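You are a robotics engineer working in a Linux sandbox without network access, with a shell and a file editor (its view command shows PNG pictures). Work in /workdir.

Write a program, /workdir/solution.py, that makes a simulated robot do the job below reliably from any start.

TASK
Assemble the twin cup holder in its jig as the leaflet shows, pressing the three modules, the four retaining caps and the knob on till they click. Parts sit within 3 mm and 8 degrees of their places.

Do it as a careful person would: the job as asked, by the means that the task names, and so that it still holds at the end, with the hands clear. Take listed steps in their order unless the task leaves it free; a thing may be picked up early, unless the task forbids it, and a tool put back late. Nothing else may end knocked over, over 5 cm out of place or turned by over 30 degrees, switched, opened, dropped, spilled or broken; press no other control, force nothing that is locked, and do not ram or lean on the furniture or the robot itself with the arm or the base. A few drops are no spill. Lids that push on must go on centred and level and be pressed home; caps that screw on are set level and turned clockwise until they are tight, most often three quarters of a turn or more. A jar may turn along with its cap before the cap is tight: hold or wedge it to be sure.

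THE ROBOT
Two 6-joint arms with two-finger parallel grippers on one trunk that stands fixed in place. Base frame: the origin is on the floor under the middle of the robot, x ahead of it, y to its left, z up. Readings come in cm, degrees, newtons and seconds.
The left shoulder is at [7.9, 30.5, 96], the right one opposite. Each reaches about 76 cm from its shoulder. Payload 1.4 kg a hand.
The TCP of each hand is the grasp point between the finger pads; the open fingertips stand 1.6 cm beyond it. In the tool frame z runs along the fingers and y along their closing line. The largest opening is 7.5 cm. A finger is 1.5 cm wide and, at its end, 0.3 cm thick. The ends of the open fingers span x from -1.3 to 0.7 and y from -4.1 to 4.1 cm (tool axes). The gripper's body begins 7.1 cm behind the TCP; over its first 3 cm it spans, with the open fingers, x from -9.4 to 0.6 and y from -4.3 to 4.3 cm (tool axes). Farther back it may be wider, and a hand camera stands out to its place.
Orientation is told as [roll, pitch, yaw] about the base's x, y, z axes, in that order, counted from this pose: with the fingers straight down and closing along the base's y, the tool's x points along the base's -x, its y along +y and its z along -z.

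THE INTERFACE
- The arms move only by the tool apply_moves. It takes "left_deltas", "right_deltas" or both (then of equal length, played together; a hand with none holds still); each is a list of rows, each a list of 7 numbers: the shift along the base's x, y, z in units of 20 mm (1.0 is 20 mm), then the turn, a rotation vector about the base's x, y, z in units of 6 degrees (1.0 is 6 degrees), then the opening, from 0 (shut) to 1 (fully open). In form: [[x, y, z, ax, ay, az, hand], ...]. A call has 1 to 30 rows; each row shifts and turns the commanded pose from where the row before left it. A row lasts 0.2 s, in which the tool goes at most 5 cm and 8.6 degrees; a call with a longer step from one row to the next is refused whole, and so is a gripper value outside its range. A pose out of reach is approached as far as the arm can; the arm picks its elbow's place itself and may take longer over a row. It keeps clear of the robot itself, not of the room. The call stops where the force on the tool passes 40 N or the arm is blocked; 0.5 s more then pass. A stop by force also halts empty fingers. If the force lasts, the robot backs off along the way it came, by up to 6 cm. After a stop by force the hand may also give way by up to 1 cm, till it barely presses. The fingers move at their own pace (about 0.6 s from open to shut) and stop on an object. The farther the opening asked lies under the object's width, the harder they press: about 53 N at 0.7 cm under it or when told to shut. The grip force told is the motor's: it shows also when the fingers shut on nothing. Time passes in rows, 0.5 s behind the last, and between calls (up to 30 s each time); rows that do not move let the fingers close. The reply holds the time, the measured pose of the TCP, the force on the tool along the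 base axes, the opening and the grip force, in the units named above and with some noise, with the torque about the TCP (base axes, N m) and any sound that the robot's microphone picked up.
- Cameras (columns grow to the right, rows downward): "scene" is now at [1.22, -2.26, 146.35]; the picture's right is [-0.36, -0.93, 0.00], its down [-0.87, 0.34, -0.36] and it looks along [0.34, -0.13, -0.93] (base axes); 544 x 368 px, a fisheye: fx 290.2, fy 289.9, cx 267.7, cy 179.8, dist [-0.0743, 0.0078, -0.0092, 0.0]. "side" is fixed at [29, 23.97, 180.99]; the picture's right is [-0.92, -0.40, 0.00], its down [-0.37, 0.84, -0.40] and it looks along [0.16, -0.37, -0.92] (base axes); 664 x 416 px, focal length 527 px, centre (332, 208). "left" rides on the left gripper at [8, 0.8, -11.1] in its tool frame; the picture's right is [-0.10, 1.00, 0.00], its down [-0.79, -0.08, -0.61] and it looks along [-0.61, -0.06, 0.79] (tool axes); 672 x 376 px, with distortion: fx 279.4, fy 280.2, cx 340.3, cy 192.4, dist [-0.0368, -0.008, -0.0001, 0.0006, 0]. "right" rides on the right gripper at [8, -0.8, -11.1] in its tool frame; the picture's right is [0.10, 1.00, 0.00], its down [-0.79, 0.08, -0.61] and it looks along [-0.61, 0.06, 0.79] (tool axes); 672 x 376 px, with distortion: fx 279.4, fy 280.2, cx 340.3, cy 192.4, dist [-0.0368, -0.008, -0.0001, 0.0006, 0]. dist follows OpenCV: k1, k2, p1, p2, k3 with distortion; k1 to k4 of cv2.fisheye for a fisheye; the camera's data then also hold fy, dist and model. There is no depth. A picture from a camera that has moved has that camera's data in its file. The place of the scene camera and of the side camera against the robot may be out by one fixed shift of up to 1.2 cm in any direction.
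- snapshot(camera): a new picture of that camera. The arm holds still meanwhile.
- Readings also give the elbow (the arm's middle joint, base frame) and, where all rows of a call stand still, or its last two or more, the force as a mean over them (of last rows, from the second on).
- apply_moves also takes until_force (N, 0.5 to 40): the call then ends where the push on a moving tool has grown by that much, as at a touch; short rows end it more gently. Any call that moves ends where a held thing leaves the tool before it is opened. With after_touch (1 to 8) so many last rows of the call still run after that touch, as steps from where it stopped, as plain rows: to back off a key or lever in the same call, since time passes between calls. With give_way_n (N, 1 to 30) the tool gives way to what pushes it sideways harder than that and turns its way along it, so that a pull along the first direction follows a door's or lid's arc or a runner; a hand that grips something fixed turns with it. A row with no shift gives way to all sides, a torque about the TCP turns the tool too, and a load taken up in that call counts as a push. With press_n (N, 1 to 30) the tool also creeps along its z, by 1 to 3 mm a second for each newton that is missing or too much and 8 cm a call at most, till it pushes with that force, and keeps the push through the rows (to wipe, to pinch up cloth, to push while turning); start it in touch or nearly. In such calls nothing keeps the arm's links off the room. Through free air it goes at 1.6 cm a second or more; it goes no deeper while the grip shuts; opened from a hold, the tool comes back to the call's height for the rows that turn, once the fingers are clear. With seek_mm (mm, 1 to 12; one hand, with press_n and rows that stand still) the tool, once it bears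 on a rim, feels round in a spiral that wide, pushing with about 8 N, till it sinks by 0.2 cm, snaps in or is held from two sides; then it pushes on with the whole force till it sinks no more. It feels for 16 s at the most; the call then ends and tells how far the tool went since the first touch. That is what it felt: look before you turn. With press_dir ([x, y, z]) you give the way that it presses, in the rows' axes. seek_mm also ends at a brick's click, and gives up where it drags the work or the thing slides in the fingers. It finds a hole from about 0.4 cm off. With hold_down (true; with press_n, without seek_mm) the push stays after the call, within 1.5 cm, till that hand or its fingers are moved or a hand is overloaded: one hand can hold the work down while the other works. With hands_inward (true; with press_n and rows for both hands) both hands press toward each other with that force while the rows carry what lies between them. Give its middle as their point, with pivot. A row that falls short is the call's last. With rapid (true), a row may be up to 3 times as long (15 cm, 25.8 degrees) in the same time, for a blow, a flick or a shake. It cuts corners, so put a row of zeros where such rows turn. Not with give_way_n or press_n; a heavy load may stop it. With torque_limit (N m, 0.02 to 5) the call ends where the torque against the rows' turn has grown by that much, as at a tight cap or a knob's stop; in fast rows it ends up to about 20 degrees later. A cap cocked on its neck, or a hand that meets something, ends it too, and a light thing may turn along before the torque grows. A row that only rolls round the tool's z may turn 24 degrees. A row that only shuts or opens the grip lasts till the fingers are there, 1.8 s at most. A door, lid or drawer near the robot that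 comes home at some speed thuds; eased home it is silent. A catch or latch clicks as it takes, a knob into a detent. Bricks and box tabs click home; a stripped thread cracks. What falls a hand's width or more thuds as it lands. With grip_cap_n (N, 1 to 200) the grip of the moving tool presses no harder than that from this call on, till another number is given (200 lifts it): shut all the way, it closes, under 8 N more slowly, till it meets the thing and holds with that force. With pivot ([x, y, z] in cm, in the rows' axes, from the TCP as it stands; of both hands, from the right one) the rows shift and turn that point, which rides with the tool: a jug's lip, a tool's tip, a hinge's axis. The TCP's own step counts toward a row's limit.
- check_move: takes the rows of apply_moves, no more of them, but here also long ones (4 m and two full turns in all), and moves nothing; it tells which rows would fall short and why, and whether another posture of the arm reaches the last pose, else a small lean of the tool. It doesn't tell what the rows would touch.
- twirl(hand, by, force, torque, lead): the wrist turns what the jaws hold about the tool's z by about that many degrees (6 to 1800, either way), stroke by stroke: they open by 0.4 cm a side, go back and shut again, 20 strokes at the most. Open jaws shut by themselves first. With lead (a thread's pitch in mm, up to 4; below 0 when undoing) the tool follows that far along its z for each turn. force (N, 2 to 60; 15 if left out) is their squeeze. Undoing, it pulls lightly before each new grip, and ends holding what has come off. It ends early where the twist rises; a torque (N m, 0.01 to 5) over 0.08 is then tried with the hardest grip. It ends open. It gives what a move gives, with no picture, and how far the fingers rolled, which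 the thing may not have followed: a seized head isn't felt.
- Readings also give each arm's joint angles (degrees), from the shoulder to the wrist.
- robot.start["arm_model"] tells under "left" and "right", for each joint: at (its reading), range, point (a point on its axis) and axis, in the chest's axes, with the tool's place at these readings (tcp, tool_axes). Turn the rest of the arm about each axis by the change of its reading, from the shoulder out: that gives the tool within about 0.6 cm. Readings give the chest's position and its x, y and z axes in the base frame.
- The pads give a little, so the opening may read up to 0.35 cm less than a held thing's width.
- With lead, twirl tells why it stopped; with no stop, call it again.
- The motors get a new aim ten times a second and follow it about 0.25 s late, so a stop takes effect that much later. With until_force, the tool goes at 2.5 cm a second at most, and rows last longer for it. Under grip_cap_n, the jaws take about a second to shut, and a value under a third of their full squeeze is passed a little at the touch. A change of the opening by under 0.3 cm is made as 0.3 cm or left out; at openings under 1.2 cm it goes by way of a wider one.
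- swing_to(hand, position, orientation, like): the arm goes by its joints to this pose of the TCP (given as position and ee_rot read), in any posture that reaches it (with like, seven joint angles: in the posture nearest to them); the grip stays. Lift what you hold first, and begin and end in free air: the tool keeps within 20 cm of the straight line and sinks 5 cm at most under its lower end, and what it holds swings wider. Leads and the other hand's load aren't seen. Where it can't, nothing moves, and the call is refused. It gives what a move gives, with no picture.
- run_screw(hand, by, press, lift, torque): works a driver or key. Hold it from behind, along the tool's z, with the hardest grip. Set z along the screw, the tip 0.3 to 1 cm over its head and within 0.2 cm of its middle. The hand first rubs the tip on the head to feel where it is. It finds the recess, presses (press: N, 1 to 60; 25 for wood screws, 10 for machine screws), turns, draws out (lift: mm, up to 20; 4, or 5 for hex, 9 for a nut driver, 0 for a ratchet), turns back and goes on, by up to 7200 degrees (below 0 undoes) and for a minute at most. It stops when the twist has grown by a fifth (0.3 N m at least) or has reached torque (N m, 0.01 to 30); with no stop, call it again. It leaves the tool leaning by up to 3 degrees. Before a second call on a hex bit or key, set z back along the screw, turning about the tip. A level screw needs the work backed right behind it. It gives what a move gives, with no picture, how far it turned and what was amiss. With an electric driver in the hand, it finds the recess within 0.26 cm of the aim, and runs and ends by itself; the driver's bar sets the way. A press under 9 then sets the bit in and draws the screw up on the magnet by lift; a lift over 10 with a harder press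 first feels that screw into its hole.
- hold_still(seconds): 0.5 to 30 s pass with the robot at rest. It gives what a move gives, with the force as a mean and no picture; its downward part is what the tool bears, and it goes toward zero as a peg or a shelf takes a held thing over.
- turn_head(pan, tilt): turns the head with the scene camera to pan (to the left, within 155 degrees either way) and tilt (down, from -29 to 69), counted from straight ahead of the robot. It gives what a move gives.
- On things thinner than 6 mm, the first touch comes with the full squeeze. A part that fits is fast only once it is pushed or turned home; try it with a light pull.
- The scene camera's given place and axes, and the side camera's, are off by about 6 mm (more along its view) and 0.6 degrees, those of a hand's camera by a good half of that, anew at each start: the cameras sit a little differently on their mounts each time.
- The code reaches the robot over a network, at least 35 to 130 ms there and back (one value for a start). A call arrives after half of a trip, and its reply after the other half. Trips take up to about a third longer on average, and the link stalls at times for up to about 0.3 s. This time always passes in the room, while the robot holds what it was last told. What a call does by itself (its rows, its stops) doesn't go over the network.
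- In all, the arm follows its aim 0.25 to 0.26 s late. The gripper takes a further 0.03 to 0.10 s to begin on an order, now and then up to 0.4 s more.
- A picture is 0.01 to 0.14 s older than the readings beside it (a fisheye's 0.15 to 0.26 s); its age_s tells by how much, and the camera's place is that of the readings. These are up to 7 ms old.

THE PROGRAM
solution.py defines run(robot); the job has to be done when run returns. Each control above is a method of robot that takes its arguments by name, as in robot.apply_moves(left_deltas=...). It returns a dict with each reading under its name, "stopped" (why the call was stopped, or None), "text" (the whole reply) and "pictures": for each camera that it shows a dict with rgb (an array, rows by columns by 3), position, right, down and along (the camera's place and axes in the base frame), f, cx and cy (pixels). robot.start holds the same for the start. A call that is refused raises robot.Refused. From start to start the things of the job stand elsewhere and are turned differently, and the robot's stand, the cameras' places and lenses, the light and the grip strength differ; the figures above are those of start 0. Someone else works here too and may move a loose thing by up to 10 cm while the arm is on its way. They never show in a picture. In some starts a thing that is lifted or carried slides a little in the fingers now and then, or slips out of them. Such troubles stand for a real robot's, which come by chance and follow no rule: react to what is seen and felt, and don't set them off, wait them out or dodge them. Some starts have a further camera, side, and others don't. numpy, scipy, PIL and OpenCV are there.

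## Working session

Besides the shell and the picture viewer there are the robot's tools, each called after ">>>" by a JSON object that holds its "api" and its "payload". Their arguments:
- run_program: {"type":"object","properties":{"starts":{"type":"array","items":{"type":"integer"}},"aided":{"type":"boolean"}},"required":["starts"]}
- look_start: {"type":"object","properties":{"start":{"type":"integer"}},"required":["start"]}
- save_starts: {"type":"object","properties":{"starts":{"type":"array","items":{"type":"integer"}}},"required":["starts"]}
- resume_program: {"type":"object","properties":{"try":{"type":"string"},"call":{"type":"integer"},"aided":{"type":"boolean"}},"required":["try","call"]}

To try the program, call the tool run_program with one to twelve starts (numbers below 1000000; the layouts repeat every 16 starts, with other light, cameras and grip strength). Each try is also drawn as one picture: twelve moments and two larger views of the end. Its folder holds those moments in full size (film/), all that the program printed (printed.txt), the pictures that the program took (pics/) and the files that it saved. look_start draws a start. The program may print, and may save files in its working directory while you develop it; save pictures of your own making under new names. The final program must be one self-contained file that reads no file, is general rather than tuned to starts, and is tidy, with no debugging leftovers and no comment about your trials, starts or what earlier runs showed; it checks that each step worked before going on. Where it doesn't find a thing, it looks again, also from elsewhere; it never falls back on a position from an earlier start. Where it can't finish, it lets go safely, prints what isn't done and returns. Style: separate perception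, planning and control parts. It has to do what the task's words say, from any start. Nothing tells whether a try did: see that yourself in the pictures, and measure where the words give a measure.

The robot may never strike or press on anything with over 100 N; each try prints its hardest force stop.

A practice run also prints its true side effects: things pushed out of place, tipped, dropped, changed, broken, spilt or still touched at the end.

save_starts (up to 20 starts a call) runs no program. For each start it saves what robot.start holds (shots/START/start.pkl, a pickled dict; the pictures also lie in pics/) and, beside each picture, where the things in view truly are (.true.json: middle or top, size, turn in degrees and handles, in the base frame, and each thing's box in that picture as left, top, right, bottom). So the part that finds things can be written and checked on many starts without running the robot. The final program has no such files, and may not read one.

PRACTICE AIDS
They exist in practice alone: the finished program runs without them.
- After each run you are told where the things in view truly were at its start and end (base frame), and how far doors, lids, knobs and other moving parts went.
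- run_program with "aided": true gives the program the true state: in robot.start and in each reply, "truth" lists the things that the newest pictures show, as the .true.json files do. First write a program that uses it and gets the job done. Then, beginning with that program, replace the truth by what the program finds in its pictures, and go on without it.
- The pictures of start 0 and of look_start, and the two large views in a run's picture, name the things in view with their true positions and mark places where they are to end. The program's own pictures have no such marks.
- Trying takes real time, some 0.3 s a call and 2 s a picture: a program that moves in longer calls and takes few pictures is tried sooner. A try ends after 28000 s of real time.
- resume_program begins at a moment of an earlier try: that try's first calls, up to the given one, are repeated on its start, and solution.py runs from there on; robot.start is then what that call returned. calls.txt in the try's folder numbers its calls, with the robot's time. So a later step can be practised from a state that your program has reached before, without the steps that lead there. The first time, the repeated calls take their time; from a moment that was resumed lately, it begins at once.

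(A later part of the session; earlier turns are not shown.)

```bash
cd /workdir/dev; cat src/60* src/62* src/63* src/64* src/66*
```

```text
# ======================================================================================
# Planning: clearance
# ======================================================================================

PARK = {hand: pose(attitude(0), (26, 33 * side, 99)) for hand, side in SIDE.items()}
NEVER = 1e3     # the cost of what can't be done


class Relief:
    """The heights of the things on and around the table, on a grid, widened by three margins."""

    LOW, CELL, SIZE = np.array([10.0, -75.0]), 0.125, np.array([680, 1080])
    TIGHT, NEAR, WIDE = range(3)

    def __init__(self, world, without=None):
        heights = np.full(self.SIZE, TABLE_Z - 0.1, np.float32)      # the soft arm may graze the table
        for *box, height in FURNITURE:
            corners = carry(world.housing, np.c_[rectangle(*box), np.zeros(4)])[:, :2]
            cv2.fillConvexPoly(heights, np.int32((corners - self.LOW) / self.CELL)[:, ::-1].copy(), TABLE_Z + height)
        for shape, where in world.bodies(without):
            points = carry(where, shape.skin)
            np.maximum.at(heights, self._cells(points), points[:, 2].astype(np.float32))
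        self.layers = [cv2.dilate(heights, np.ones((size, size), np.uint8)) for size in (3, 7, 17)]

    def _cells(self, points):
        cells = np.clip((points[..., :2] - self.LOW) / self.CELL, 0, self.SIZE - 1).astype(np.int32)
        return cells[..., 0], cells[..., 1]

    def height(self, points, layer):
        return self.layers[layer][self._cells(points)]

    def clearance(self, points, layer):
        """The least height of each cloud of points over the relief."""
        return (points[..., 2] - self.height(points, layer)).min(-1)


class Space:
    """Rates the poses of the hands by the arms' reach and by what stands in their way."""

    def __init__(self, world, calibrations, without=None):
        self.relief, self.calibrations, self.failures = Relief(world, without), calibrations, world.failures

    def blind(self, tools, points):
        """Whether something stands between each tool's camera and its point."""
        eyes = carry(tools, camera_mount("left")[:3, 3] * (1, 0, 1))
        lines = points[..., None, :] + np.linspace(0.06, 1, 16)[:, None] * (eyes - points)[..., None, :]
        return self.relief.clearance(lines, Relief.NEAR) < 0

    def repeats(self, hand, tools):
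        """How often something went wrong from about each pose."""
        return sum((norm(tools[:, :3, 3] - tool[:3, 3], axis=1) < 3.5) & ((tools[:, :3, :3] * tool[:3, :3]).sum((1, 2)) > 2.8)
                   for other, tool in self.failures if other == hand)

    def posture_cost(self, hand, tools):
        q = self.calibrations[hand].rough_readings(tools)
        room = np.minimum(q - JOINT_LOW, JOINT_HIGH - q) / (1, 1, 4.7, 1, 1, 1)
        cost = (np.maximum(12 - room, 0) ** 2).sum(-1) / 20
        return np.where(room.min(-1) > 4, cost, NEVER), q

    def body_points(self, hand, tools, q):
        """Points on the gripper's body, the camera and the wrist."""
        (_, _, _, centre), wrist, _ = links(hand, q + self.calibrations[hand].values[9:15])
        wrist = pose(wrist, centre + self.calibrations[hand].values[:3])
        return np.concatenate([carry(tools, BODY_CLOUD), carry(wrist, WRIST_CLOUD)], -2)

    def body_cost(self, hand, tools, q, margin=0.7):
        points = self.body_points(hand, tools, q)
        free = self.relief.clearance(points, Relief.WIDE) - margin
        other = PARK[HANDS[1 - HANDS.index(hand)]][:2, 3]
        apart = norm(np.maximum((points[..., :2] - other) * (1, -SIDE[hand]) * (1, -1), 0), axis=-1).min(-1)
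        return np.where((free > 0) & (apart > 18), np.maximum(1 - free, 0), NEVER)

    def finger_cost(self, tools, openings):
        points = finger_points(tools, openings)
        tight, near = (self.relief.clearance(points, layer) for layer in (Relief.TIGHT, Relief.NEAR))
        return np.where(tight > -0.06, 1.5 * (near < -0.06), NEVER)

    def cost(self, hand, tools, openings=None, lift=3.0):
        """The cost of each tool pose in a stack, reached from above; the fingers count if openings are given."""
        cost, q = self.posture_cost(hand, tools)
        live = np.flatnonzero(cost < NEVER)
        cost[live] = np.maximum(cost[live], self.posture_cost(hand, lifted(tools[live], lift))[0])
        cost[live] += 4 * self.repeats(hand, tools[live])
        for chunk in np.array_split(live, len(live) // 2000 + 1):
            cost[chunk] += self.body_cost(hand, tools[chunk], q[chunk])
            if openings is not None:
                chunk = chunk[cost[chunk] < NEVER]
                cost[chunk] += self.finger_cost(tools[chunk], np.broadcast_to(openings, len(tools))[chunk])
        return cost


# ======================================================================================
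# Planning: grasps and regrasps
# ======================================================================================

ANGLE_STEP = 5.0
OPENING_MARGIN, RELEASE_MARGIN = 1.2, 0.7
MOVE_COST = 5.0
HOVER = 4.5      # how far over a grasp the hand stops to look


class Grasps:
    """Tool poses in a part's frame: each of its grips, from either side, at every angle about the closing line."""

    def __init__(self, kind):
        angles = np.arange(0, 360, ANGLE_STEP)
        poses = []
        for grip, side in itertools.product(kind.grips, (1, -1)):
            ahead = unit(np.cross(side * grip.axis, X_AXIS if grip.axis[2] > 0.9 else -Z_AXIS))
            frame = np.array([ahead, side * grip.axis, np.cross(ahead, side * grip.axis)]).T
            poses.append(pose(frame @ rot(1, angles), grip.point) @ shift(*-PAD))
        self.poses = np.concatenate(poses)
        self.widths, self.costs = (np.repeat(values, 2 * len(angles)) for values in
                                   zip(*((grip.width, grip.cost) for grip in kind.grips)))
        if kind.flat:
            self.poses[:, 2, 3] += 0.06 - finger_points(self.poses, self.widths)[..., 2].min(1)
        free = kind.shape.distance(finger_points(self.poses, self.widths + 0.4)).min(1)
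        self.costs = self.costs + NEVER * (free < -0.03)

    @staticmethod
    def turned(values, steps):
        """For each grasp, the value of the grasp that lies so many angle steps on."""
        count = round(360 / ANGLE_STEP)
        by_angle = values.reshape(*values.shape[:-1], values.shape[-1] // count, count)
        return np.roll(by_angle, -steps, -1).reshape(values.shape)


GRASPS = {kind: Grasps(kind) for kind in KINDS.values()}


@dataclass
class Move:
    """One pick and place: the tool's pose in the part's frame, and the pose that the part is brought to."""
    hand: str
    grasp: np.ndarray
    width: float
    goal: np.ndarray
    cost: float
    place: int = None       # the index of the place in the housing; None for a stop on the table
    release: float = 0.0    # how far above its place it has to be let go
    drag: np.ndarray = None     # the fingers' way, if they don't grip the part but draw it over the table


def pinched(held, grasp):
    """A part's pose in the tool frame once the closing jaws have centred it and turned it into line."""
    pinch, axis = carry(inverse(held), PAD), grasp[:3, 1]
    pinch = pinch - axis * ((pinch - carry(grasp, PAD)) @ axis)
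    swing = np.cross(held[:3, :3] @ axis, Y_AXIS)
    axes = turn(unit(swing) * np.arcsin(norm(swing)) / DEG) @ held[:3, :3]
    return pose(axes, PAD - axes @ pinch)


def lean_of(tools):
    return np.arccos(np.clip(-tools[..., 2, 2], -1, 1)) / DEG


class Router:
    """Finds the cheapest way for a part into the housing, with stops on the table to take it anew."""

    TILTS = (0, 1, -1, 2, -2)       # angle steps by which a part may lean when it is set down

    def __init__(self, kind, space, world):
        self.kind, self.space, self.world, self.grasps = kind, space, world, GRASPS[kind]

    def _rate(self, poses, margin, extra):
        """Costs by part pose, hand and grasp, and for each the best of the part's like turns.

        The fingers count if it is given by what margin they open.
        """
        turns, grasps, costs = self.kind.symmetries, self.grasps.poses, self.grasps.costs
        total = np.full((len(poses), len(HANDS), len(grasps), len(turns)), NEVER, np.float32)
        ups = np.einsum("sj,kji->ski", poses[:, 2, :3], turns[:, :3, :3])
        level = np.abs(ups @ grasps[:, :3, 1].T) < 0.4
        s, k, g = np.nonzero(level & (ups @ grasps[:, :3, 2].T < -0.4) & (costs < NEVER))
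        parts = (poses[:, None] @ turns)[s, k]
        tools = parts @ grasps[g]
        for h, hand in enumerate(HANDS):
            cost = self.space.cost(hand, tools, margin and self.grasps.widths[g] + margin) + costs[g]
            cost[cost < NEVER] += extra(hand, tools[cost < NEVER], parts[cost < NEVER])
            total[s, h, g, k] = cost
        return total.min(-1), total.argmin(-1)

    def _on_table(self, poses, alone=False):
        def extra(_hand, tools, _parts):
            lowest = carry(tools, FINGER_CLOUD[:10] * (1, 0, 1))[..., 2].min(-1)
            blind = self.space.blind(lifted(tools, HOVER), carry(tools, PAD))
            return (lean_of(tools) / 60) ** 2 + 5 * blind + NEVER * (alone & (lowest < TABLE_Z - 0.06))
        return self._rate(poses, None if alone else OPENING_MARGIN, extra)

    def _fitting(self, places):
        """The best cost of fitting the part by hand and grasp, and the goal, place and release height for it."""
        grasps, heights = self.grasps, np.arange(0, self.kind.spare + 0.01, 0.5)
        options = list(itertools.product(places, heights))
        poses = np.array([self.world.housing @ lifted(self.kind.places[place], height) for place, height in options])

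        def extra(hand, tools, parts):
            tilted = [self.space.posture_cost(hand, parts @ self.kind.tilted(signs) @ inverse(parts) @ tools)[0]
                      for signs in self.kind.corners]
            upright = ((lean_of(tools) - 12) / 8.5) ** 2 + (np.maximum(tools[:, 2, 0] * 10, 0) / 4) ** 2
            return upright + np.min(tilted or [0], axis=0)

        cost, turns = self._rate(poses, RELEASE_MARGIN, extra)
        cost += np.array([0.6 * height for _, height in options])[:, None, None]
        best = cost.argmin(0)

        def move(h, g, grasp, total):
            place, height = options[best[h, g]]
            goal = self.world.housing @ self.kind.places[place] @ self.kind.symmetries[turns[best[h, g], h, g]]
            return Move(HANDS[h], grasp, grasps.widths[g], goal @ grasps.poses[g] @ inverse(grasp), total, place, height)
        return cost.min(0), move

    def _stops(self, rests, most=7):
        """Poses at which the part can be set down, on a few free spots well within reach."""
        kind, relief = self.kind, self.space.relief
        grid = np.stack(np.meshgrid(np.arange(30, 66, 1.5), np.arange(-55, 40, 1.5), [0.0]), -1).reshape(-1, 3)
        reach = np.min([norm(grid[:, :2] - BASE[hand][:2], axis=1) for hand in HANDS], axis=0)
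        width = np.ptp(kind.shape.vertices[:, 1]) / 2 if kind.shape.radius > 3 else kind.shape.radius
        rings = np.c_[np.vstack([circle(r, step=15) for r in np.arange(0.5, width + 2.0)]), np.zeros(
            24 * len(np.arange(0.5, width + 2.0)))]
        free = relief.height(grid[:, None] + rings, Relief.WIDE).max(1) < TABLE_Z + 0.1
        grid, reach = (values[free & (self.world.room(grid) > width + 3)] for values in (grid, reach))
        spots = []
        merit = -np.abs(reach - 40) / 3 - np.abs(grid[:, 1] - self.world.housing[1, 3]) / 15
        while len(spots) < most and len(grid):
            apart = np.min([norm(grid - spot, axis=1) for spot in spots], axis=0) if spots else 0
            spots.append(grid[np.argmax(merit + np.minimum(apart, 12))])
        poses = [kind.lying(rest, kind.yaws(rest, 15.0), spot) for rest in rests for spot in spots]
        poses = np.concatenate(poses) if poses else np.zeros((0, 4, 4))
        points = carry(poses, kind.shape.skin[::7])
        inside = self.world.room(points.reshape(-1, 3)).reshape(points.shape[:2]) > 1.5
        return poses[(inside & (relief.height(points, Relief.WIDE) < TABLE_Z + 0.1)).all(1)]

    def _via_stops(self, start, fitting):
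        """Stops on the table, and by stop, hand and grasp the cost of going on by way of it."""
        grasps, kind = self.grasps, self.kind
        rest = int(np.argmin([start[2, :3] @ down for down in kind.downs]))
        sideways = [k for k, down in enumerate(kind.downs) if not down[2]][:1] * bool(kind.downs[rest][2] > 0)
        stops = self._stops({0, rest, *sideways})
        taking, turns = self._on_table(stops, alone=True)
        tilts = self.TILTS if len(kind.downs) > 1 else self.TILTS[:1]
        setting = np.array([Grasps.turned(taking, tilt) + 0.4 * tilt ** 2 for tilt in tilts])
        tilt, setting = np.array(tilts)[setting.argmin(0)], setting.min(0)
        onward = fitting
        for _ in range(4):
            via = MOVE_COST + setting + (taking + onward).min((1, 2), keepdims=True, initial=NEVER)
            onward = np.minimum(fitting, via.min(0, initial=NEVER))

        def move(h, g, grasp, total):
            s = via[:, h, g].argmin()
            like = Grasps.turned(np.arange(len(grasps.poses)), tilt[s, h, g])[g]
            tool = stops[s] @ kind.symmetries[turns[s, h, like]] @ grasps.poses[like]
            goal = tool @ inverse(grasp)
            goal = lifted(goal, TABLE_Z - carry(goal, kind.shape.vertices)[:, 2].min())
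            return Move(HANDS[h], grasp, grasps.widths[g], goal, total)
        return via.min(0, initial=NEVER), move

    def ease(self, poses):
        """For each pose, the cost of the best grasp of the part there."""
        return self._on_table(poses)[0].min((1, 2))

    def first_move(self, start):
        """The first move of the best way from a pose to one of the free places."""
        grasps = self.grasps
        taking, turns = (values[0] for values in self._on_table(start[None]))
        ways = [self._fitting(self.world.free_places(self.kind))]
        if (taking + ways[0][0]).min() > taking.min() + ways[0][0].min() + MOVE_COST:
            ways.append(self._via_stops(start, ways[0][0]))
        onward, move = min(ways, key=lambda way: (taking + way[0]).min())
        h, g = np.unravel_index((taking + onward).argmin(), taking.shape)
        return move(h, g, self.kind.symmetries[turns[h, g]] @ grasps.poses[g], (taking + onward)[h, g])


# ======================================================================================
# Planning: drawing a part over the table to where it can be gripped
# ======================================================================================

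DRAG_COST = 30.0
SHIFT_COST = {True: 5.0, False: 25.0}       # for flat parts, and for those that may tip over
FLANK_SLOPE = 0.2


def plan_drag(space, part):
    """The best move that draws a part nearer. The hand lies on its side, which is how it reaches farthest."""
    kind = part.kind
    skin = carry(part.pose, kind.shape.skin)
    top = skin[skin[:, 2] > skin[:, 2].max() - 0.1]
    leans, rolls, beyond, openings = (grid.ravel() for grid in np.meshgrid(
        np.arange(50, 76, 2.5), (-90, 90), (1.2, 0.8, 0.4, 0.0, -0.4), (0.0, 3.5, MAX_OPENING)))
    moves = []
    for hand, swerve, length in itertools.product(HANDS, np.arange(-40, 41, 10), (9.0, 6.0)):
        away = part.middle - BASE[hand]
        yaw = np.arctan2(away[1], away[0]) / DEG + swerve
        away = rot(2, yaw) @ X_AXIS
        along = (top - top.mean(0)) @ away
        edge = top.mean(0) + away * (along.min() + 1.0 if kind.flat else along.max())
        axes = attitude(yaw, leans) @ rot(2, rolls)
        tips = TIP + np.outer(-np.sign(axes[:, 2, 1]) * (openings / 2 + 0.3), Y_AXIS) - 0.3 * X_AXIS
        tools = pose(axes, edge + np.outer(beyond, away) - np.outer(FLANK_SLOPE * np.maximum(beyond, 0), Z_AXIS)
                     - (axes @ tips[..., None])[..., 0])
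        way = np.outer(np.linspace(0, length, 5), -away)
        cost = np.max([space.cost(hand, shift(*step) @ tools, openings) for step in way], 0)
        cost += 2 * (1.2 - beyond) + (leans - 50) / 10 + (9 - length) + (swerve / 30) ** 2
        cost += 15 * (space.relief.height(skin[::5] + way[:, None], Relief.NEAR).max() > TABLE_Z + 0.1)
        best = cost.argmin()
        moves.append(Move(hand, inverse(part.pose) @ tools[best], openings[best], shift(*way[-1]) @ part.pose,
                          DRAG_COST + cost[best], drag=way[-1]))
    return min(moves, key=lambda move: move.cost)


def draw_point(part, way):
    """Where shut fingers can draw a part along from: in a hole that lies in line with that way, else on its top."""
    line = part.middle + np.outer(np.arange(0, part.kind.shape.radius, 0.1), way)
    free = part.kind.shape.distance(carry(inverse(part.pose), line))
    hole = np.flatnonzero(free[:np.flatnonzero(np.r_[True, free < 0]).max()] > 1.0)
    if len(hole):
        return np.r_[line[hole[-1], :2], TABLE_Z], 1.0
    skin = carry(part.pose, part.kind.shape.skin)
    return skin[skin[:, 2] > skin[:, 2].max() - 0.1].mean(0), 0.0


def plan_shift(router, part):
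    """The best move that draws a part along with shut fingers to where it is easier to grip, or None."""
    space, kind = router.space, part.kind
    swerves, leans, rolls = (grid.ravel() for grid in np.meshgrid(
        np.arange(-40, 41, 20), np.arange(0, 61, 7.5), np.arange(-90, 91, 30)))
    skin, moves = carry(part.pose, kind.shape.skin[::5]), []
    for angle, hand in itertools.product(np.arange(0, 360, 90 if kind.name == "bezel" else 45), HANDS):
        way = rot(2, angle + heading(part.pose) * kind.flat) @ X_AXIS
        point, slack = draw_point(part, way)
        away = point - BASE[hand]
        axes = attitude(np.arctan2(away[1], away[0]) / DEG + swerves, leans) @ rot(2, rolls)
        tools = pose(axes, point - axes @ TIP)
        tools[:, 2, 3] += point[2] - finger_points(tools, np.zeros(len(tools)))[..., 2].min(1)
        free = kind.shape.distance(finger_points(inverse(part.pose) @ tools, np.zeros(len(tools)))).min(1)
        cost = space.cost(hand, tools, 0.0) + (leans / 30) ** 2 + NEVER * (free < 0.3 * slack - 0.1)
        for length in (1.5, 3.0, 4.5, 6.0, 7.5, 9.0):
            cost = np.maximum(cost, space.cost(hand, shift(*way * (length + slack)) @ tools, 0.0))
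            heights = space.relief.height(skin + way * length, Relief.TIGHT)
            if cost.min() >= NEVER or heights.max() > TABLE_Z + 0.1 or router.world.room(skin + way * length).min() < 1:
                break
            moves.append(Move(hand, inverse(part.pose) @ tools[cost.argmin()], 0.0, shift(*way * length) @ part.pose,
                              cost.min() + 0.2 * length + 4 * (not slack), drag=way * (length + slack)))
    if not moves:
        return None
    goals = np.array([move.goal for move in moves])
    shorts = np.array([shift(*-0.8 * unit(move.drag)) @ move.goal for move in moves])
    ease = np.minimum(router.ease(goals), NEVER) + np.minimum(router.ease(shorts), 30) / 4
    best = min(zip(moves, ease), key=lambda option: option[0].cost + option[1])[0]
    best.cost += SHIFT_COST[kind.flat] + router.first_move(best.goal).cost
    return best


def plan_move(space, world, part):
    """The next move on a part's best way into the housing."""
    router = Router(part.kind, space, world)
    moves = [router.first_move(part.pose)]
    if moves[0].cost > SHIFT_COST[part.kind.flat] + 12 and not part.aloft:
        moves.append(plan_shift(router, part))
    if moves[0].cost > DRAG_COST and min(norm(part.middle[:2] - BASE[hand][:2]) for hand in HANDS) > 58:
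        moves.append(plan_drag(space, part))
    return min(filter(None, moves), key=lambda move: move.cost)


# ======================================================================================
# Planning: paths
# ======================================================================================

def straight(start, end, spacing=1.0):
    """Poses along a straight way, without its start."""
    step = gap(end, start)
    count = int(max(norm(step[:3]), norm(step[3:]) / 3) / spacing) + 1
    return np.array([nudge(start, step * k / count) for k in range(1, count + 1)])


def transit(space, hand, start, end, opening, load=np.zeros((0, 3))):
    """Joint waypoints between two tool poses: up, across at the least safe height, and down.

    The load is a cloud of points in the tool frame.
    """
    calibration = space.calibrations[hand]
    cloud = np.vstack([finger_points(np.eye(4), opening), load])

    def upward(tool, height):
        tools = np.array([tool, *straight(tool, lifted(tool, max(height - tool[2, 3], 0)), 2.0)])
        return within_limits(calibration.readings(tools))

    azimuths = [calibration.readings(tool)[0] for tool in (start, end)]
    stops = [[]] + [[np.r_[azimuth, 10, 100, 70, 0, 0]] for azimuth in (np.mean(azimuths), *azimuths)]
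    ways = []
    for height, via in itertools.product(min(start[2, 3], end[2, 3]) + np.arange(0, 22, 2.0), stops):
        up, down = upward(start, height), upward(end, height)[::-1]
        corners = [up[-1], *via, down[0]]
        across = np.concatenate([np.linspace(a, b, int(np.abs(b - a).max() / 1.5) + 3)
                                 for a, b in zip(corners, corners[1:])])
        tools = calibration.rough_tools(across)
        points = np.concatenate([carry(tools, cloud), space.body_points(hand, tools, across)], -2)
        wanted = min(2.2 + 0.1 * np.ptp(cloud, axis=0).max() * bool(len(load)), 0.5 + norm(np.ptp(tools[:, :3, 3], axis=0)) / 4)
        shortfall = np.maximum(wanted - space.relief.clearance(points, Relief.WIDE), 0).sum()
        ways.append((shortfall, [*up[1:], *via, *down]))
        if not shortfall:
            break
    return min(ways, key=lambda way: way[0])[1]


# ======================================================================================
# Planning: where to look and press from
# ======================================================================================

def viewpoint(space, hand, point, distance, bearing=0.0, lean=0.0):
    """The cost and the tool pose of the best view of a point, with the camera about so far from it.

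    The bearing is the wanted direction of the view, counted from the line between the arm and the point.
    """
    away = point - BASE[hand]
    bearings, leans, distances = (grid.ravel() for grid in np.meshgrid(
        np.arange(-110, 111, 10), np.arange(-20, 51, 5), distance * np.array([1, 1.2, 1.45])))
    axes = attitude(np.arctan2(away[1], away[0]) / DEG + bearings, leans)
    camera = space.calibrations[hand].camera()
    target = camera[:3, 3] + np.outer(distances, unit(camera[:3, 2] - 0.12 * camera[:3, 1]))
    tools = pose(axes, point - (axes @ target[..., None])[..., 0])
    cost = space.cost(hand, tools, lift=0.0) + ((bearings - bearing) / 25) ** 2 + ((leans - lean) / 14) ** 2
    cost += 8 * (distances / distance - 1) + 10 * space.blind(tools, point + 0.5 * Z_AXIS)
    cost += NEVER * (space.relief.clearance(finger_points(tools, MAX_OPENING), Relief.WIDE) < 1.5)
    return cost.min(), tools[cost.argmin()]


def plan_poke(space, hand, point, opening):
    """The cost and the tool pose of the best way to press down on a point; the wrist should bear little of it."""
    away = point - BASE[hand]
    bearings, leans = (grid.ravel() for grid in np.meshgrid(np.arange(-120, 121, 10), np.arange(5, 41, 2.5)))
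    axes = attitude(np.arctan2(away[1], away[0]) / DEG + bearings, leans)
    tools = pose(axes, point - axes @ TIP_EDGE)
    q = np.nan_to_num(space.calibrations[hand].rough_readings(tools))
    wrist = torques_for(hand, q, 30 * Z_AXIS, carry(forward(hand, q), TIP_EDGE)[:, None])[:, 3:] / STIFFNESS[3:]
    cost = space.cost(hand, tools, opening) + (norm(wrist, axis=1) / 5) ** 2 + (leans / 20) ** 2
    return cost.min(), tools[cost.argmin()]


def plan_sounding(space, hold, goal, level):
    """A pose near its goal at which a held part would rest flat on a surface of that level, or None."""
    shape = hold.part.kind.shape
    offsets = np.vstack([circle(radius, step=30) for radius in (0.6, 0.9, 1.6, 2.0, 2.5)])
    poses = pose(goal[:3, :3], np.c_[goal[:2, 3] + offsets, np.full(len(offsets), level)])
    under = carry(poses, shape.skin[shape.skin[:, 2] < 0.01])
    borne = (np.abs(space.relief.height(under, Relief.TIGHT) - level) < 0.05).mean(1)
    cost = space.finger_cost(poses @ inverse(hold.pose), np.full(len(poses), hold.width)) + norm(offsets, axis=1)
    cost += NEVER * ((borne < 0.35) | (space.relief.clearance(under, Relief.NEAR) < -0.05))
    return poses[cost.argmin()] if cost.min() < NEVER else None
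```

```bash
cd /workdir/dev; cat src/70* src/72*
```

```text
# ======================================================================================
# Control: one arm
# ======================================================================================

class Setback(Exception):
    """A step did not work out as planned."""


class Halted(Setback):
    """A move was stopped before its end."""


class Impasse(Exception):
    """The job can't be carried on."""


class Arm:
    """Moves one arm by its joints, aiming past each target by what the joint's friction holds back."""

    def __init__(self, robot, hand):
        self.robot, self.hand = robot, hand
        self.grip, self.trend = MAX_OPENING, np.zeros(6)
        self.friction = np.array([0.37, 1.6, 1.0, 0.85, 0.7, 0.75])
        self.droop, self.lessons = np.array([0.0, -0.3, 0.0, -0.12, 0.0, 0.05]), np.zeros(6)
        self.reply = self.q = self.width = self.aim = None
        self.clicks, self.random = 0, np.random.default_rng(0)
        self._read(robot.start)
        mount = fit_camera_mount(Picture(robot.start["pictures"][hand]), camera_mount(hand), self.width)
        self.calibration = Calibration(hand, mount)

    @property
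    def tool(self):
        return self.calibration.tool(self.q, self.trend)

    def _read(self, reply):
        """Takes the joint angles from a reply, refined by the finer figures of the tool's pose."""
        side, angles = SIDE[self.hand], reply[self.hand + "_joint angles"]
        q = np.array([-side * angles[0], angles[1], angles[3], angles[4], side * (angles[5] - 90), side * angles[6]])
        rotation = Rotation.from_euler("xyz", reply[self.hand + "_ee_rot"], degrees=True).as_matrix() @ FINGERS_DOWN
        points, axes, _, tool = joint_axes(self.hand, q)
        scale = np.repeat([3.0, 1.0], 3)
        slopes = np.c_[np.cross(axes, tool[:3, 3] - points) * DEG, axes] * scale
        error = gap(pose(rotation, reply[self.hand + "_position"]), tool) * scale
        q = q + np.linalg.solve(slopes @ slopes.T + np.eye(6), slopes @ error)
        if self.q is not None:
            self.trend = np.clip(self.trend + np.where(np.abs(q - self.q) > 0.1, (q - self.q) / 0.2, 0), -1, 1)
        self.reply, self.q, self.width = reply, q, reply[self.hand + "_width"]

    def take_over(self):
        """Sets the robot's commanded pose to where the arm is, so that it is known from here on."""
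        self.aim = within_limits(self.q + self.droop, 2)
        tool = forward(self.hand, self.aim)
        angles = Rotation.from_matrix(tool[:3, :3] @ FINGERS_DOWN).as_euler("xyz", degrees=True)
        try:
            self._read(self.robot.swing_to(hand=self.hand, position=tool[:3, 3].tolist(), orientation=angles.tolist(),
                                           like=list(self.reply[self.hand + "_joint angles"])))
        except self.robot.Refused as refusal:
            log('  REFUSED', refusal)  #dbg
            self.aim = self.q

    def send(self, aims, **options):
        """Commands the joint aims, one a row."""
        rows = []
        for aim in within_limits(aims, 2):
            step = gap(forward(self.hand, aim), forward(self.hand, self.aim))
            count = int(max(norm(step[:3]) / 4.9, norm(step[3:]) / 8.5)) + 1
            rows += [[*(step / count / np.repeat([2, 6], 3)).tolist(), self.grip / MAX_OPENING]] * count
            self.aim = aim
        for first in range(0, len(rows), 30):
            self._read(self.robot.apply_moves(**{self.hand + "_deltas": rows[first:first + 30]}, **options))
            heard = str(self.reply.get("heard", ""))
            self.clicks += "snap" in heard or "click" in heard
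            for key in self.reply: (key in ('stopped', 'text', 't', 'truth', 'pictures') or key.startswith(('left_', 'right_', 'chest', 'head ', 'hardest', 'stops so', 'left joints', 'right joints', 'stopped'))) or log('  TEXT', key, self.reply[key])  #dbg
            reason = self.reply["stopped"] or "out of reach" * ("out of reach" in self.reply["text"])
            if reason:
                log('  HALT', reason, self.aim - self.q)  #dbg
                self.take_over()
                raise Halted(reason)

    def aims_for(self, targets):
        """The aims that draw the joints through the targets; a joint at rest is left in balance."""
        here, aims = self.q, []
        drag = np.zeros(6)
        for target in targets:
            moving = np.abs(target - here) > 0.02
            drag = np.where(moving, np.sign(target - here), drag)
            here = np.where(moving, target, here)
            aims.append(here + self.droop + drag * self.friction)
        return aims

    def follow(self, targets, rest=1, free=False):
        """Runs through the joint targets, one a row, and rests for some rows. In free air it learns the friction."""
        start, aims = self.q, self.aims_for(targets)
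        self.send(aims + aims[-1:] * rest)
        if free and rest:
            lead = self.aim - targets[-1] - self.droop
            path = np.array([start, *targets])
            run = np.sign(lead) * (targets[-1] - path)
            clear = (run.max(0) > 1.0) & (run.min(0) > -0.02) & (np.abs(lead) > 0.1)
            rate = clear * np.maximum(1 / (4 + self.lessons), 0.06)
            short = np.clip(targets[-1] - self.q, -0.6, 0.6)
            self.friction, self.droop = self.friction + rate * short * np.sign(lead), self.droop + rate * short
            self.lessons += clear

    def glide(self, waypoints, rest=1, pace=1.0, free=False):
        """Moves smoothly through the joint waypoints."""
        path = np.array([self.q, *within_limits(waypoints)])
        tools = forward(self.hand, path)
        steps = gap(tools[1:], tools[:-1])
        rows = np.max([norm(steps[:, :3], axis=1) / 4, norm(steps[:, 3:], axis=1) / 7,
                       np.abs(np.diff(path, axis=0)).max(1) / 7], axis=0) / pace
        marks = np.r_[0, np.cumsum(rows + 1e-6)]
        count = int(marks[-1] + min(2.0, 2 * marks[-1])) + 1
        speed = np.minimum(np.minimum(np.arange(1, count + 1), np.arange(count, 0, -1)), 3)
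        places = np.cumsum(speed) / speed.sum() * marks[-1]
        self.follow(np.stack([np.interp(places, marks, joint) for joint in path.T], 1), rest, free)

    def readings_for(self, tools):
        """The joint readings along a way of tool poses, with the play that the way takes up."""
        rough = self.calibration.readings(tools, self.trend)
        trend = np.clip(self.trend + (rough - self.calibration.readings(self.tool, self.trend)) / 0.2, -1, 1)
        return self.calibration.readings(tools, trend)

    def slide(self, tool, pace=0.3, free=False):
        """Moves the tool straight to a pose."""
        self.glide(self.readings_for(straight(self.tool, tool)), 1, pace, free)

    def rise(self, height):
        """Lifts the tool, and makes up for what the soft joints fall short of that."""
        goal = lifted(self.tool, height)
        self.slide(goal, 0.4)
        for _ in range(2):
            if goal[2, 3] - self.tool[2, 3] > 0.8:
                self.slide(lifted(goal, (goal[2, 3] - self.tool[2, 3]) / 2), 0.4)

    def wrist_step(self, point, offset, yaw=0.0):
        """The step of shoulder and wrist that shifts a point on the tool and turns it about the vertical."""
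        points, axes, _, tool = joint_axes(self.hand, self.q + self.calibration.values[9:15])
        slopes = np.c_[np.cross(axes, carry(tool, point) - points) * DEG, axes[:, 2]]
        step = np.zeros(6)
        step[[1, 3, 4, 5]] = np.linalg.solve(slopes[[1, 3, 4, 5]].T, np.r_[offset, yaw])
        return step

    def trim(self, held, goal, tolerance=0.1, tries=8):
        """Brings a frame that rides on the tool to a pose, with the joints that move most finely."""
        extra = np.zeros(6)
        for _ in range(tries):
            error = gap(goal, self.tool @ held)
            if norm(error[:3]) > 1.0 or norm(error[3:5]) > 1.8:
                self.slide(goal @ inverse(held), 0.15)
                continue
            if np.abs(error[:3] * (1, 1, 0.4)).max() < tolerance and abs(error[5]) < 0.7:
                return True
            step = self.wrist_step(held[:3, 3], error[:3], error[5])
            step *= np.abs(step) > np.array([0, 1.6, 0, 1.2, 1.6, 0]) * tolerance + (0, 0, 0, 0, 0, 0.4)
            start = self.q
            self.send([self.aims_for([start + step])[0] + extra * (extra * step > 0)] * 2)
            log('    trim', step[[1, 3, 4, 5]], self.q - start)  #dbg
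            stuck = (step != 0) & (np.abs(self.q - start) < 0.05)
            extra = np.where(stuck, extra * (extra * step > 0) + 0.15 * np.sign(step), 0)
        return False

    def arc(self, tool, point, height):
        """The pose that a tool pose becomes when the shoulder alone raises a point on it by a height."""
        points, axes, _, _ = joint_axes(self.hand, self.calibration.readings(tool) + self.calibration.values[9:15])
        centre = points[1] + self.calibration.values[:3]
        angle = height / np.cross(axes[1], carry(tool, point) - centre)[2] / DEG
        return shift(*centre) @ pose(turn(axes[1] * angle)) @ shift(*-centre) @ tool

    def lower(self, point, depth, force=0.0):
        """Lowers a point on the tool with the shoulder alone, while friction holds the other joints."""
        step = self.wrist_step(point, -depth * Z_AXIS) * np.eye(6)[1]
        shares = np.linspace(0, 1, int(abs(depth) / 0.3) + 3)[1:]
        self.push([self.q + step * share for share in shares], np.outer(shares ** 3, -force * Z_AXIS), point)

    def push(self, targets, forces, point, rest=1):
        """Runs through the joint targets while a point on the tool puts the forces (N) on what it touches."""
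        aims = [aim + torques_for(self.hand, q, force, carry(forward(self.hand, q), point)) / STIFFNESS
                for aim, q, force in zip(self.aims_for(targets), targets, forces)]
        self.send(aims + aims[-1:] * rest)

    def stir(self, point, radius, force, yaw=0.0):
        """Rubs a point on the tool round in a widening circle with the wrist, while it presses down."""
        angles = np.arange(1, 17) * 45.0 + self.random.uniform(0, 360)
        sizes = np.interp(np.arange(16), (0, 10, 14, 15), (0.4, 1, 1, 0))
        steps = [self.wrist_step(point, rot(2, angle) @ X_AXIS * radius * size, yaw * size * np.sin(0.6 * angle * DEG))
                 for angle, size in zip(angles, sizes)]
        targets = self.q + np.array(steps) * (0, 0, 0, 1, 1, 1) + np.outer(np.arange(1, 17), np.eye(6)[1]) * 0.025
        self.push(targets, [-force * Z_AXIS] * len(targets), point)

    def press(self, point, forces):
        """Presses down with a point on the tool, harder and harder, till something clicks; tells whether it did."""
        before, last = self.clicks, 3.0
        try:
            for force in forces:
                target = self.q + self.wrist_step(point, -0.1 * Z_AXIS) * np.eye(6)[1]
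                self.push([target] * 3, np.outer(np.linspace(last, force, 4)[1:], -Z_AXIS), point)
                last = force
                log(' press', force, carry(self.tool, point)[2] - HOUSING_TOP + 0.022 * force, self.reply[self.hand + '_wrist_force'], self.clicks - before, self.aim - self.q)  #dbg
                if self.clicks > before:
                    break
            self.push([self.q] * 3, np.outer((0.6, 0.3, 0.0), -last * Z_AXIS), point, 0)
            self.relax()
        except Halted:
            pass
        return self.clicks > before

        self.grip = float(np.clip(opening, 0, MAX_OPENING))
        self.send([self.aim])

    def relax(self):
        """Takes all push out of the arm, without moving it."""
        self.send([self.q + self.droop])

    def look(self):
        """A picture from the hand's camera, placed by the calibration."""
        picture = Picture(self.robot.snapshot(camera=self.hand)["pictures"][self.hand])
        self.place(picture)
        picture.cover_hand(self.tool, self.width)
        return picture

    def place(self, picture):
        picture.pose = self.tool @ self.calibration.camera()


# ======================================================================================
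# Control: both arms, and looking about
# ======================================================================================

class Hands:
    """Moves the two arms over the bench, one at a time."""

    def __init__(self, arms, world):
        self.arms, self.world = arms, world

    @property
    def clicks(self):
        return sum(arm.clicks for arm in self.arms.values())

    def space(self, without=None):
        return Space(self.world, {hand: arm.calibration for hand, arm in self.arms.items()}, without)

    def _go(self, arm, tool, hold=None):
        load = carry(hold.pose, hold.part.kind.shape.skin[::5]) if hold else np.zeros((0, 3))
        arm.calibration.local = np.eye(4)
        arm.glide(transit(self.space(hold and hold.part), arm.hand, arm.tool, tool, max(arm.width, arm.grip), load),
                  free=True)

    def park(self, but=None):
        for arm in self.arms.values():
            if arm is not but and norm(arm.tool[:3, 3] - PARK[arm.hand][:3, 3]) > 5:
                self._go(arm, PARK[arm.hand])

    def travel(self, arm, tool, hold=None, opening=None):
        """Brings one hand to a pose, with the other out of its way."""
        self.park(but=arm)
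        arm.grip = arm.grip if opening is None else opening
        self._go(arm, tool, hold)

    def face(self, point, distance, bearing=0.0, lean=0.0, hands=HANDS):
        """Brings a hand's camera to look at a point; gives that arm, or None if none can."""
        space, options = self.space(), []
        for hand in hands:
            cost, tool = viewpoint(space, hand, point, distance, bearing, lean)
            options.append((cost + norm(self.arms[hand].tool[:3, 3] - point) / 15, hand, tool))
        cost, hand, tool = min(options, key=lambda option: option[0])
        if cost >= NEVER:
            return None
        try:
            self.travel(self.arms[hand], tool, opening=MAX_OPENING)
        except Halted:
            self.world.failures.append((hand, tool))
            return None
        return self.arms[hand]


def find_housing(robot, arms):
    """The housing's pose. Each arm whose camera shows it gets its first calibration from that."""
    pictures = {camera: Picture(data) for camera, data in robot.start["pictures"].items()}
    for hand, arm in arms.items():
        arm.place(pictures[hand])
        pictures[hand].cover_hand(arm.tool, arm.width)
    for pan in (0, -30, 30, -15, None):
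        fits = {camera: fit for camera, picture in pictures.items() if (fit := discover_housing(picture))}
        if fits:
            break
        if pan is None:
            raise Impasse("the housing is nowhere to be seen")
        robot.turn_head(pan=pan, tilt=60)
        for arm in arms.values():
            arm.glide([arm.calibration.readings(pose(attitude(pan - 20 * SIDE[arm.hand], 20), PARK[arm.hand][:3, 3]))])
        pictures = {hand: arm.look() for hand, arm in arms.items()}
        pictures["scene"] = Picture(robot.snapshot(camera="scene")["pictures"]["scene"])
    housing = agreed_housing(fits)
    for hand, arm in arms.items():
        if hand in fits and norm(fits[hand].pose[:3, 3] - housing[:3, 3]) < 8:
            arm.calibration.learn(arm.q, arm.trend, pictures[hand], fits[hand], housing)
    return housing


class Scout:
    """Looks about with the hands' cameras, to calibrate the arms and to find the parts."""

    HOUSING_VIEWS = ((30, 0, 10), (22, 60, 5), (22, 0, 35), (22, -60, 5), (26, 30, 20), (26, -30, 20), (34, 0, 25))
    SPOTS = [(x, y) for k, y in enumerate((-10, 6, 21)) for x in (-36, -21, -6, 9, 24)[::(-1) ** k]]

    def __init__(self, hands, watcher):
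        self.hands, self.watcher, self.world = hands, watcher, hands.world

    def calibrate(self, hand):
        good = 0
        for view in self.HOUSING_VIEWS:
            arm = self.hands.face(self.world.housing[:3, 3], *view, hands=[hand])
            good += bool(arm) and self.watcher.anchor(arm, arm.look(), doubt=1.0 if arm.calibration.views else 2.5)
            if good == 4:
                return
        if good < 2:
            raise Impasse(f"the {hand} hand's camera can't make out the housing")

    def _photograph(self, survey, spot, distance, bearing=0.0, hands=HANDS):
        arm = self.hands.face(spot, distance, bearing, hands=hands)
        if arm:
            picture = arm.look()
            self.watcher.anchor(arm, picture)
            survey.add(picture, spot)

    def sweep(self, offset=(0, 0), bearing=0.0, first=False):
        """Pictures of the whole bench, each spot taken by the nearer hand."""
        survey = Survey(self.world)
        spots = [carry(self.world.housing, (x + offset[0], y + offset[1], TABLE_Z - HOUSING_TOP)) for x, y in self.SPOTS]
        for hand in HANDS:
            if first:
                self.calibrate(hand)
            for spot in spots:
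                if hand == min(HANDS, key=lambda h: norm(spot - BASE[h])):
                    self._photograph(survey, spot, 33, bearing, [hand])
        return survey

    def take_stock(self):
        """Calibrates the arms and finds the parts, the large ones first."""
        kinds = sorted(KINDS.values(), key=lambda kind: -kind.shape.radius)
        survey = self.sweep(first=True)
        if not all([survey.complete(kind) for kind in kinds]):
            survey.views += self.sweep((5, -4), 30).views
            for kind in kinds:
                survey.complete(kind)

    def search(self, kind, place=None):
        """Looks for a missing part: about the place where it was last, then over the whole bench."""
        survey = Survey(self.world)
        for bearing in () if place is None else (0, 60, -60):
            self._photograph(survey, np.r_[place[:2], TABLE_Z], 30, bearing)
            if survey.complete(kind, True, 0.6):
                return
        for offset, bearing in (((0, 0), -30), ((5, -4), 30)):
            survey.views += self.sweep(offset, bearing).views
            if survey.complete(kind, True):
                return

    def inspect(self, part):
        """Looks at a two-faced part from several sides, till it is clear which way round it lies."""
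        for bearing in (0, 70, -70):
            if part.certainty < 0.2 and (arm := self.hands.face(part.middle, 20, bearing, 20)):
                self.watcher.locate(arm, part)
```

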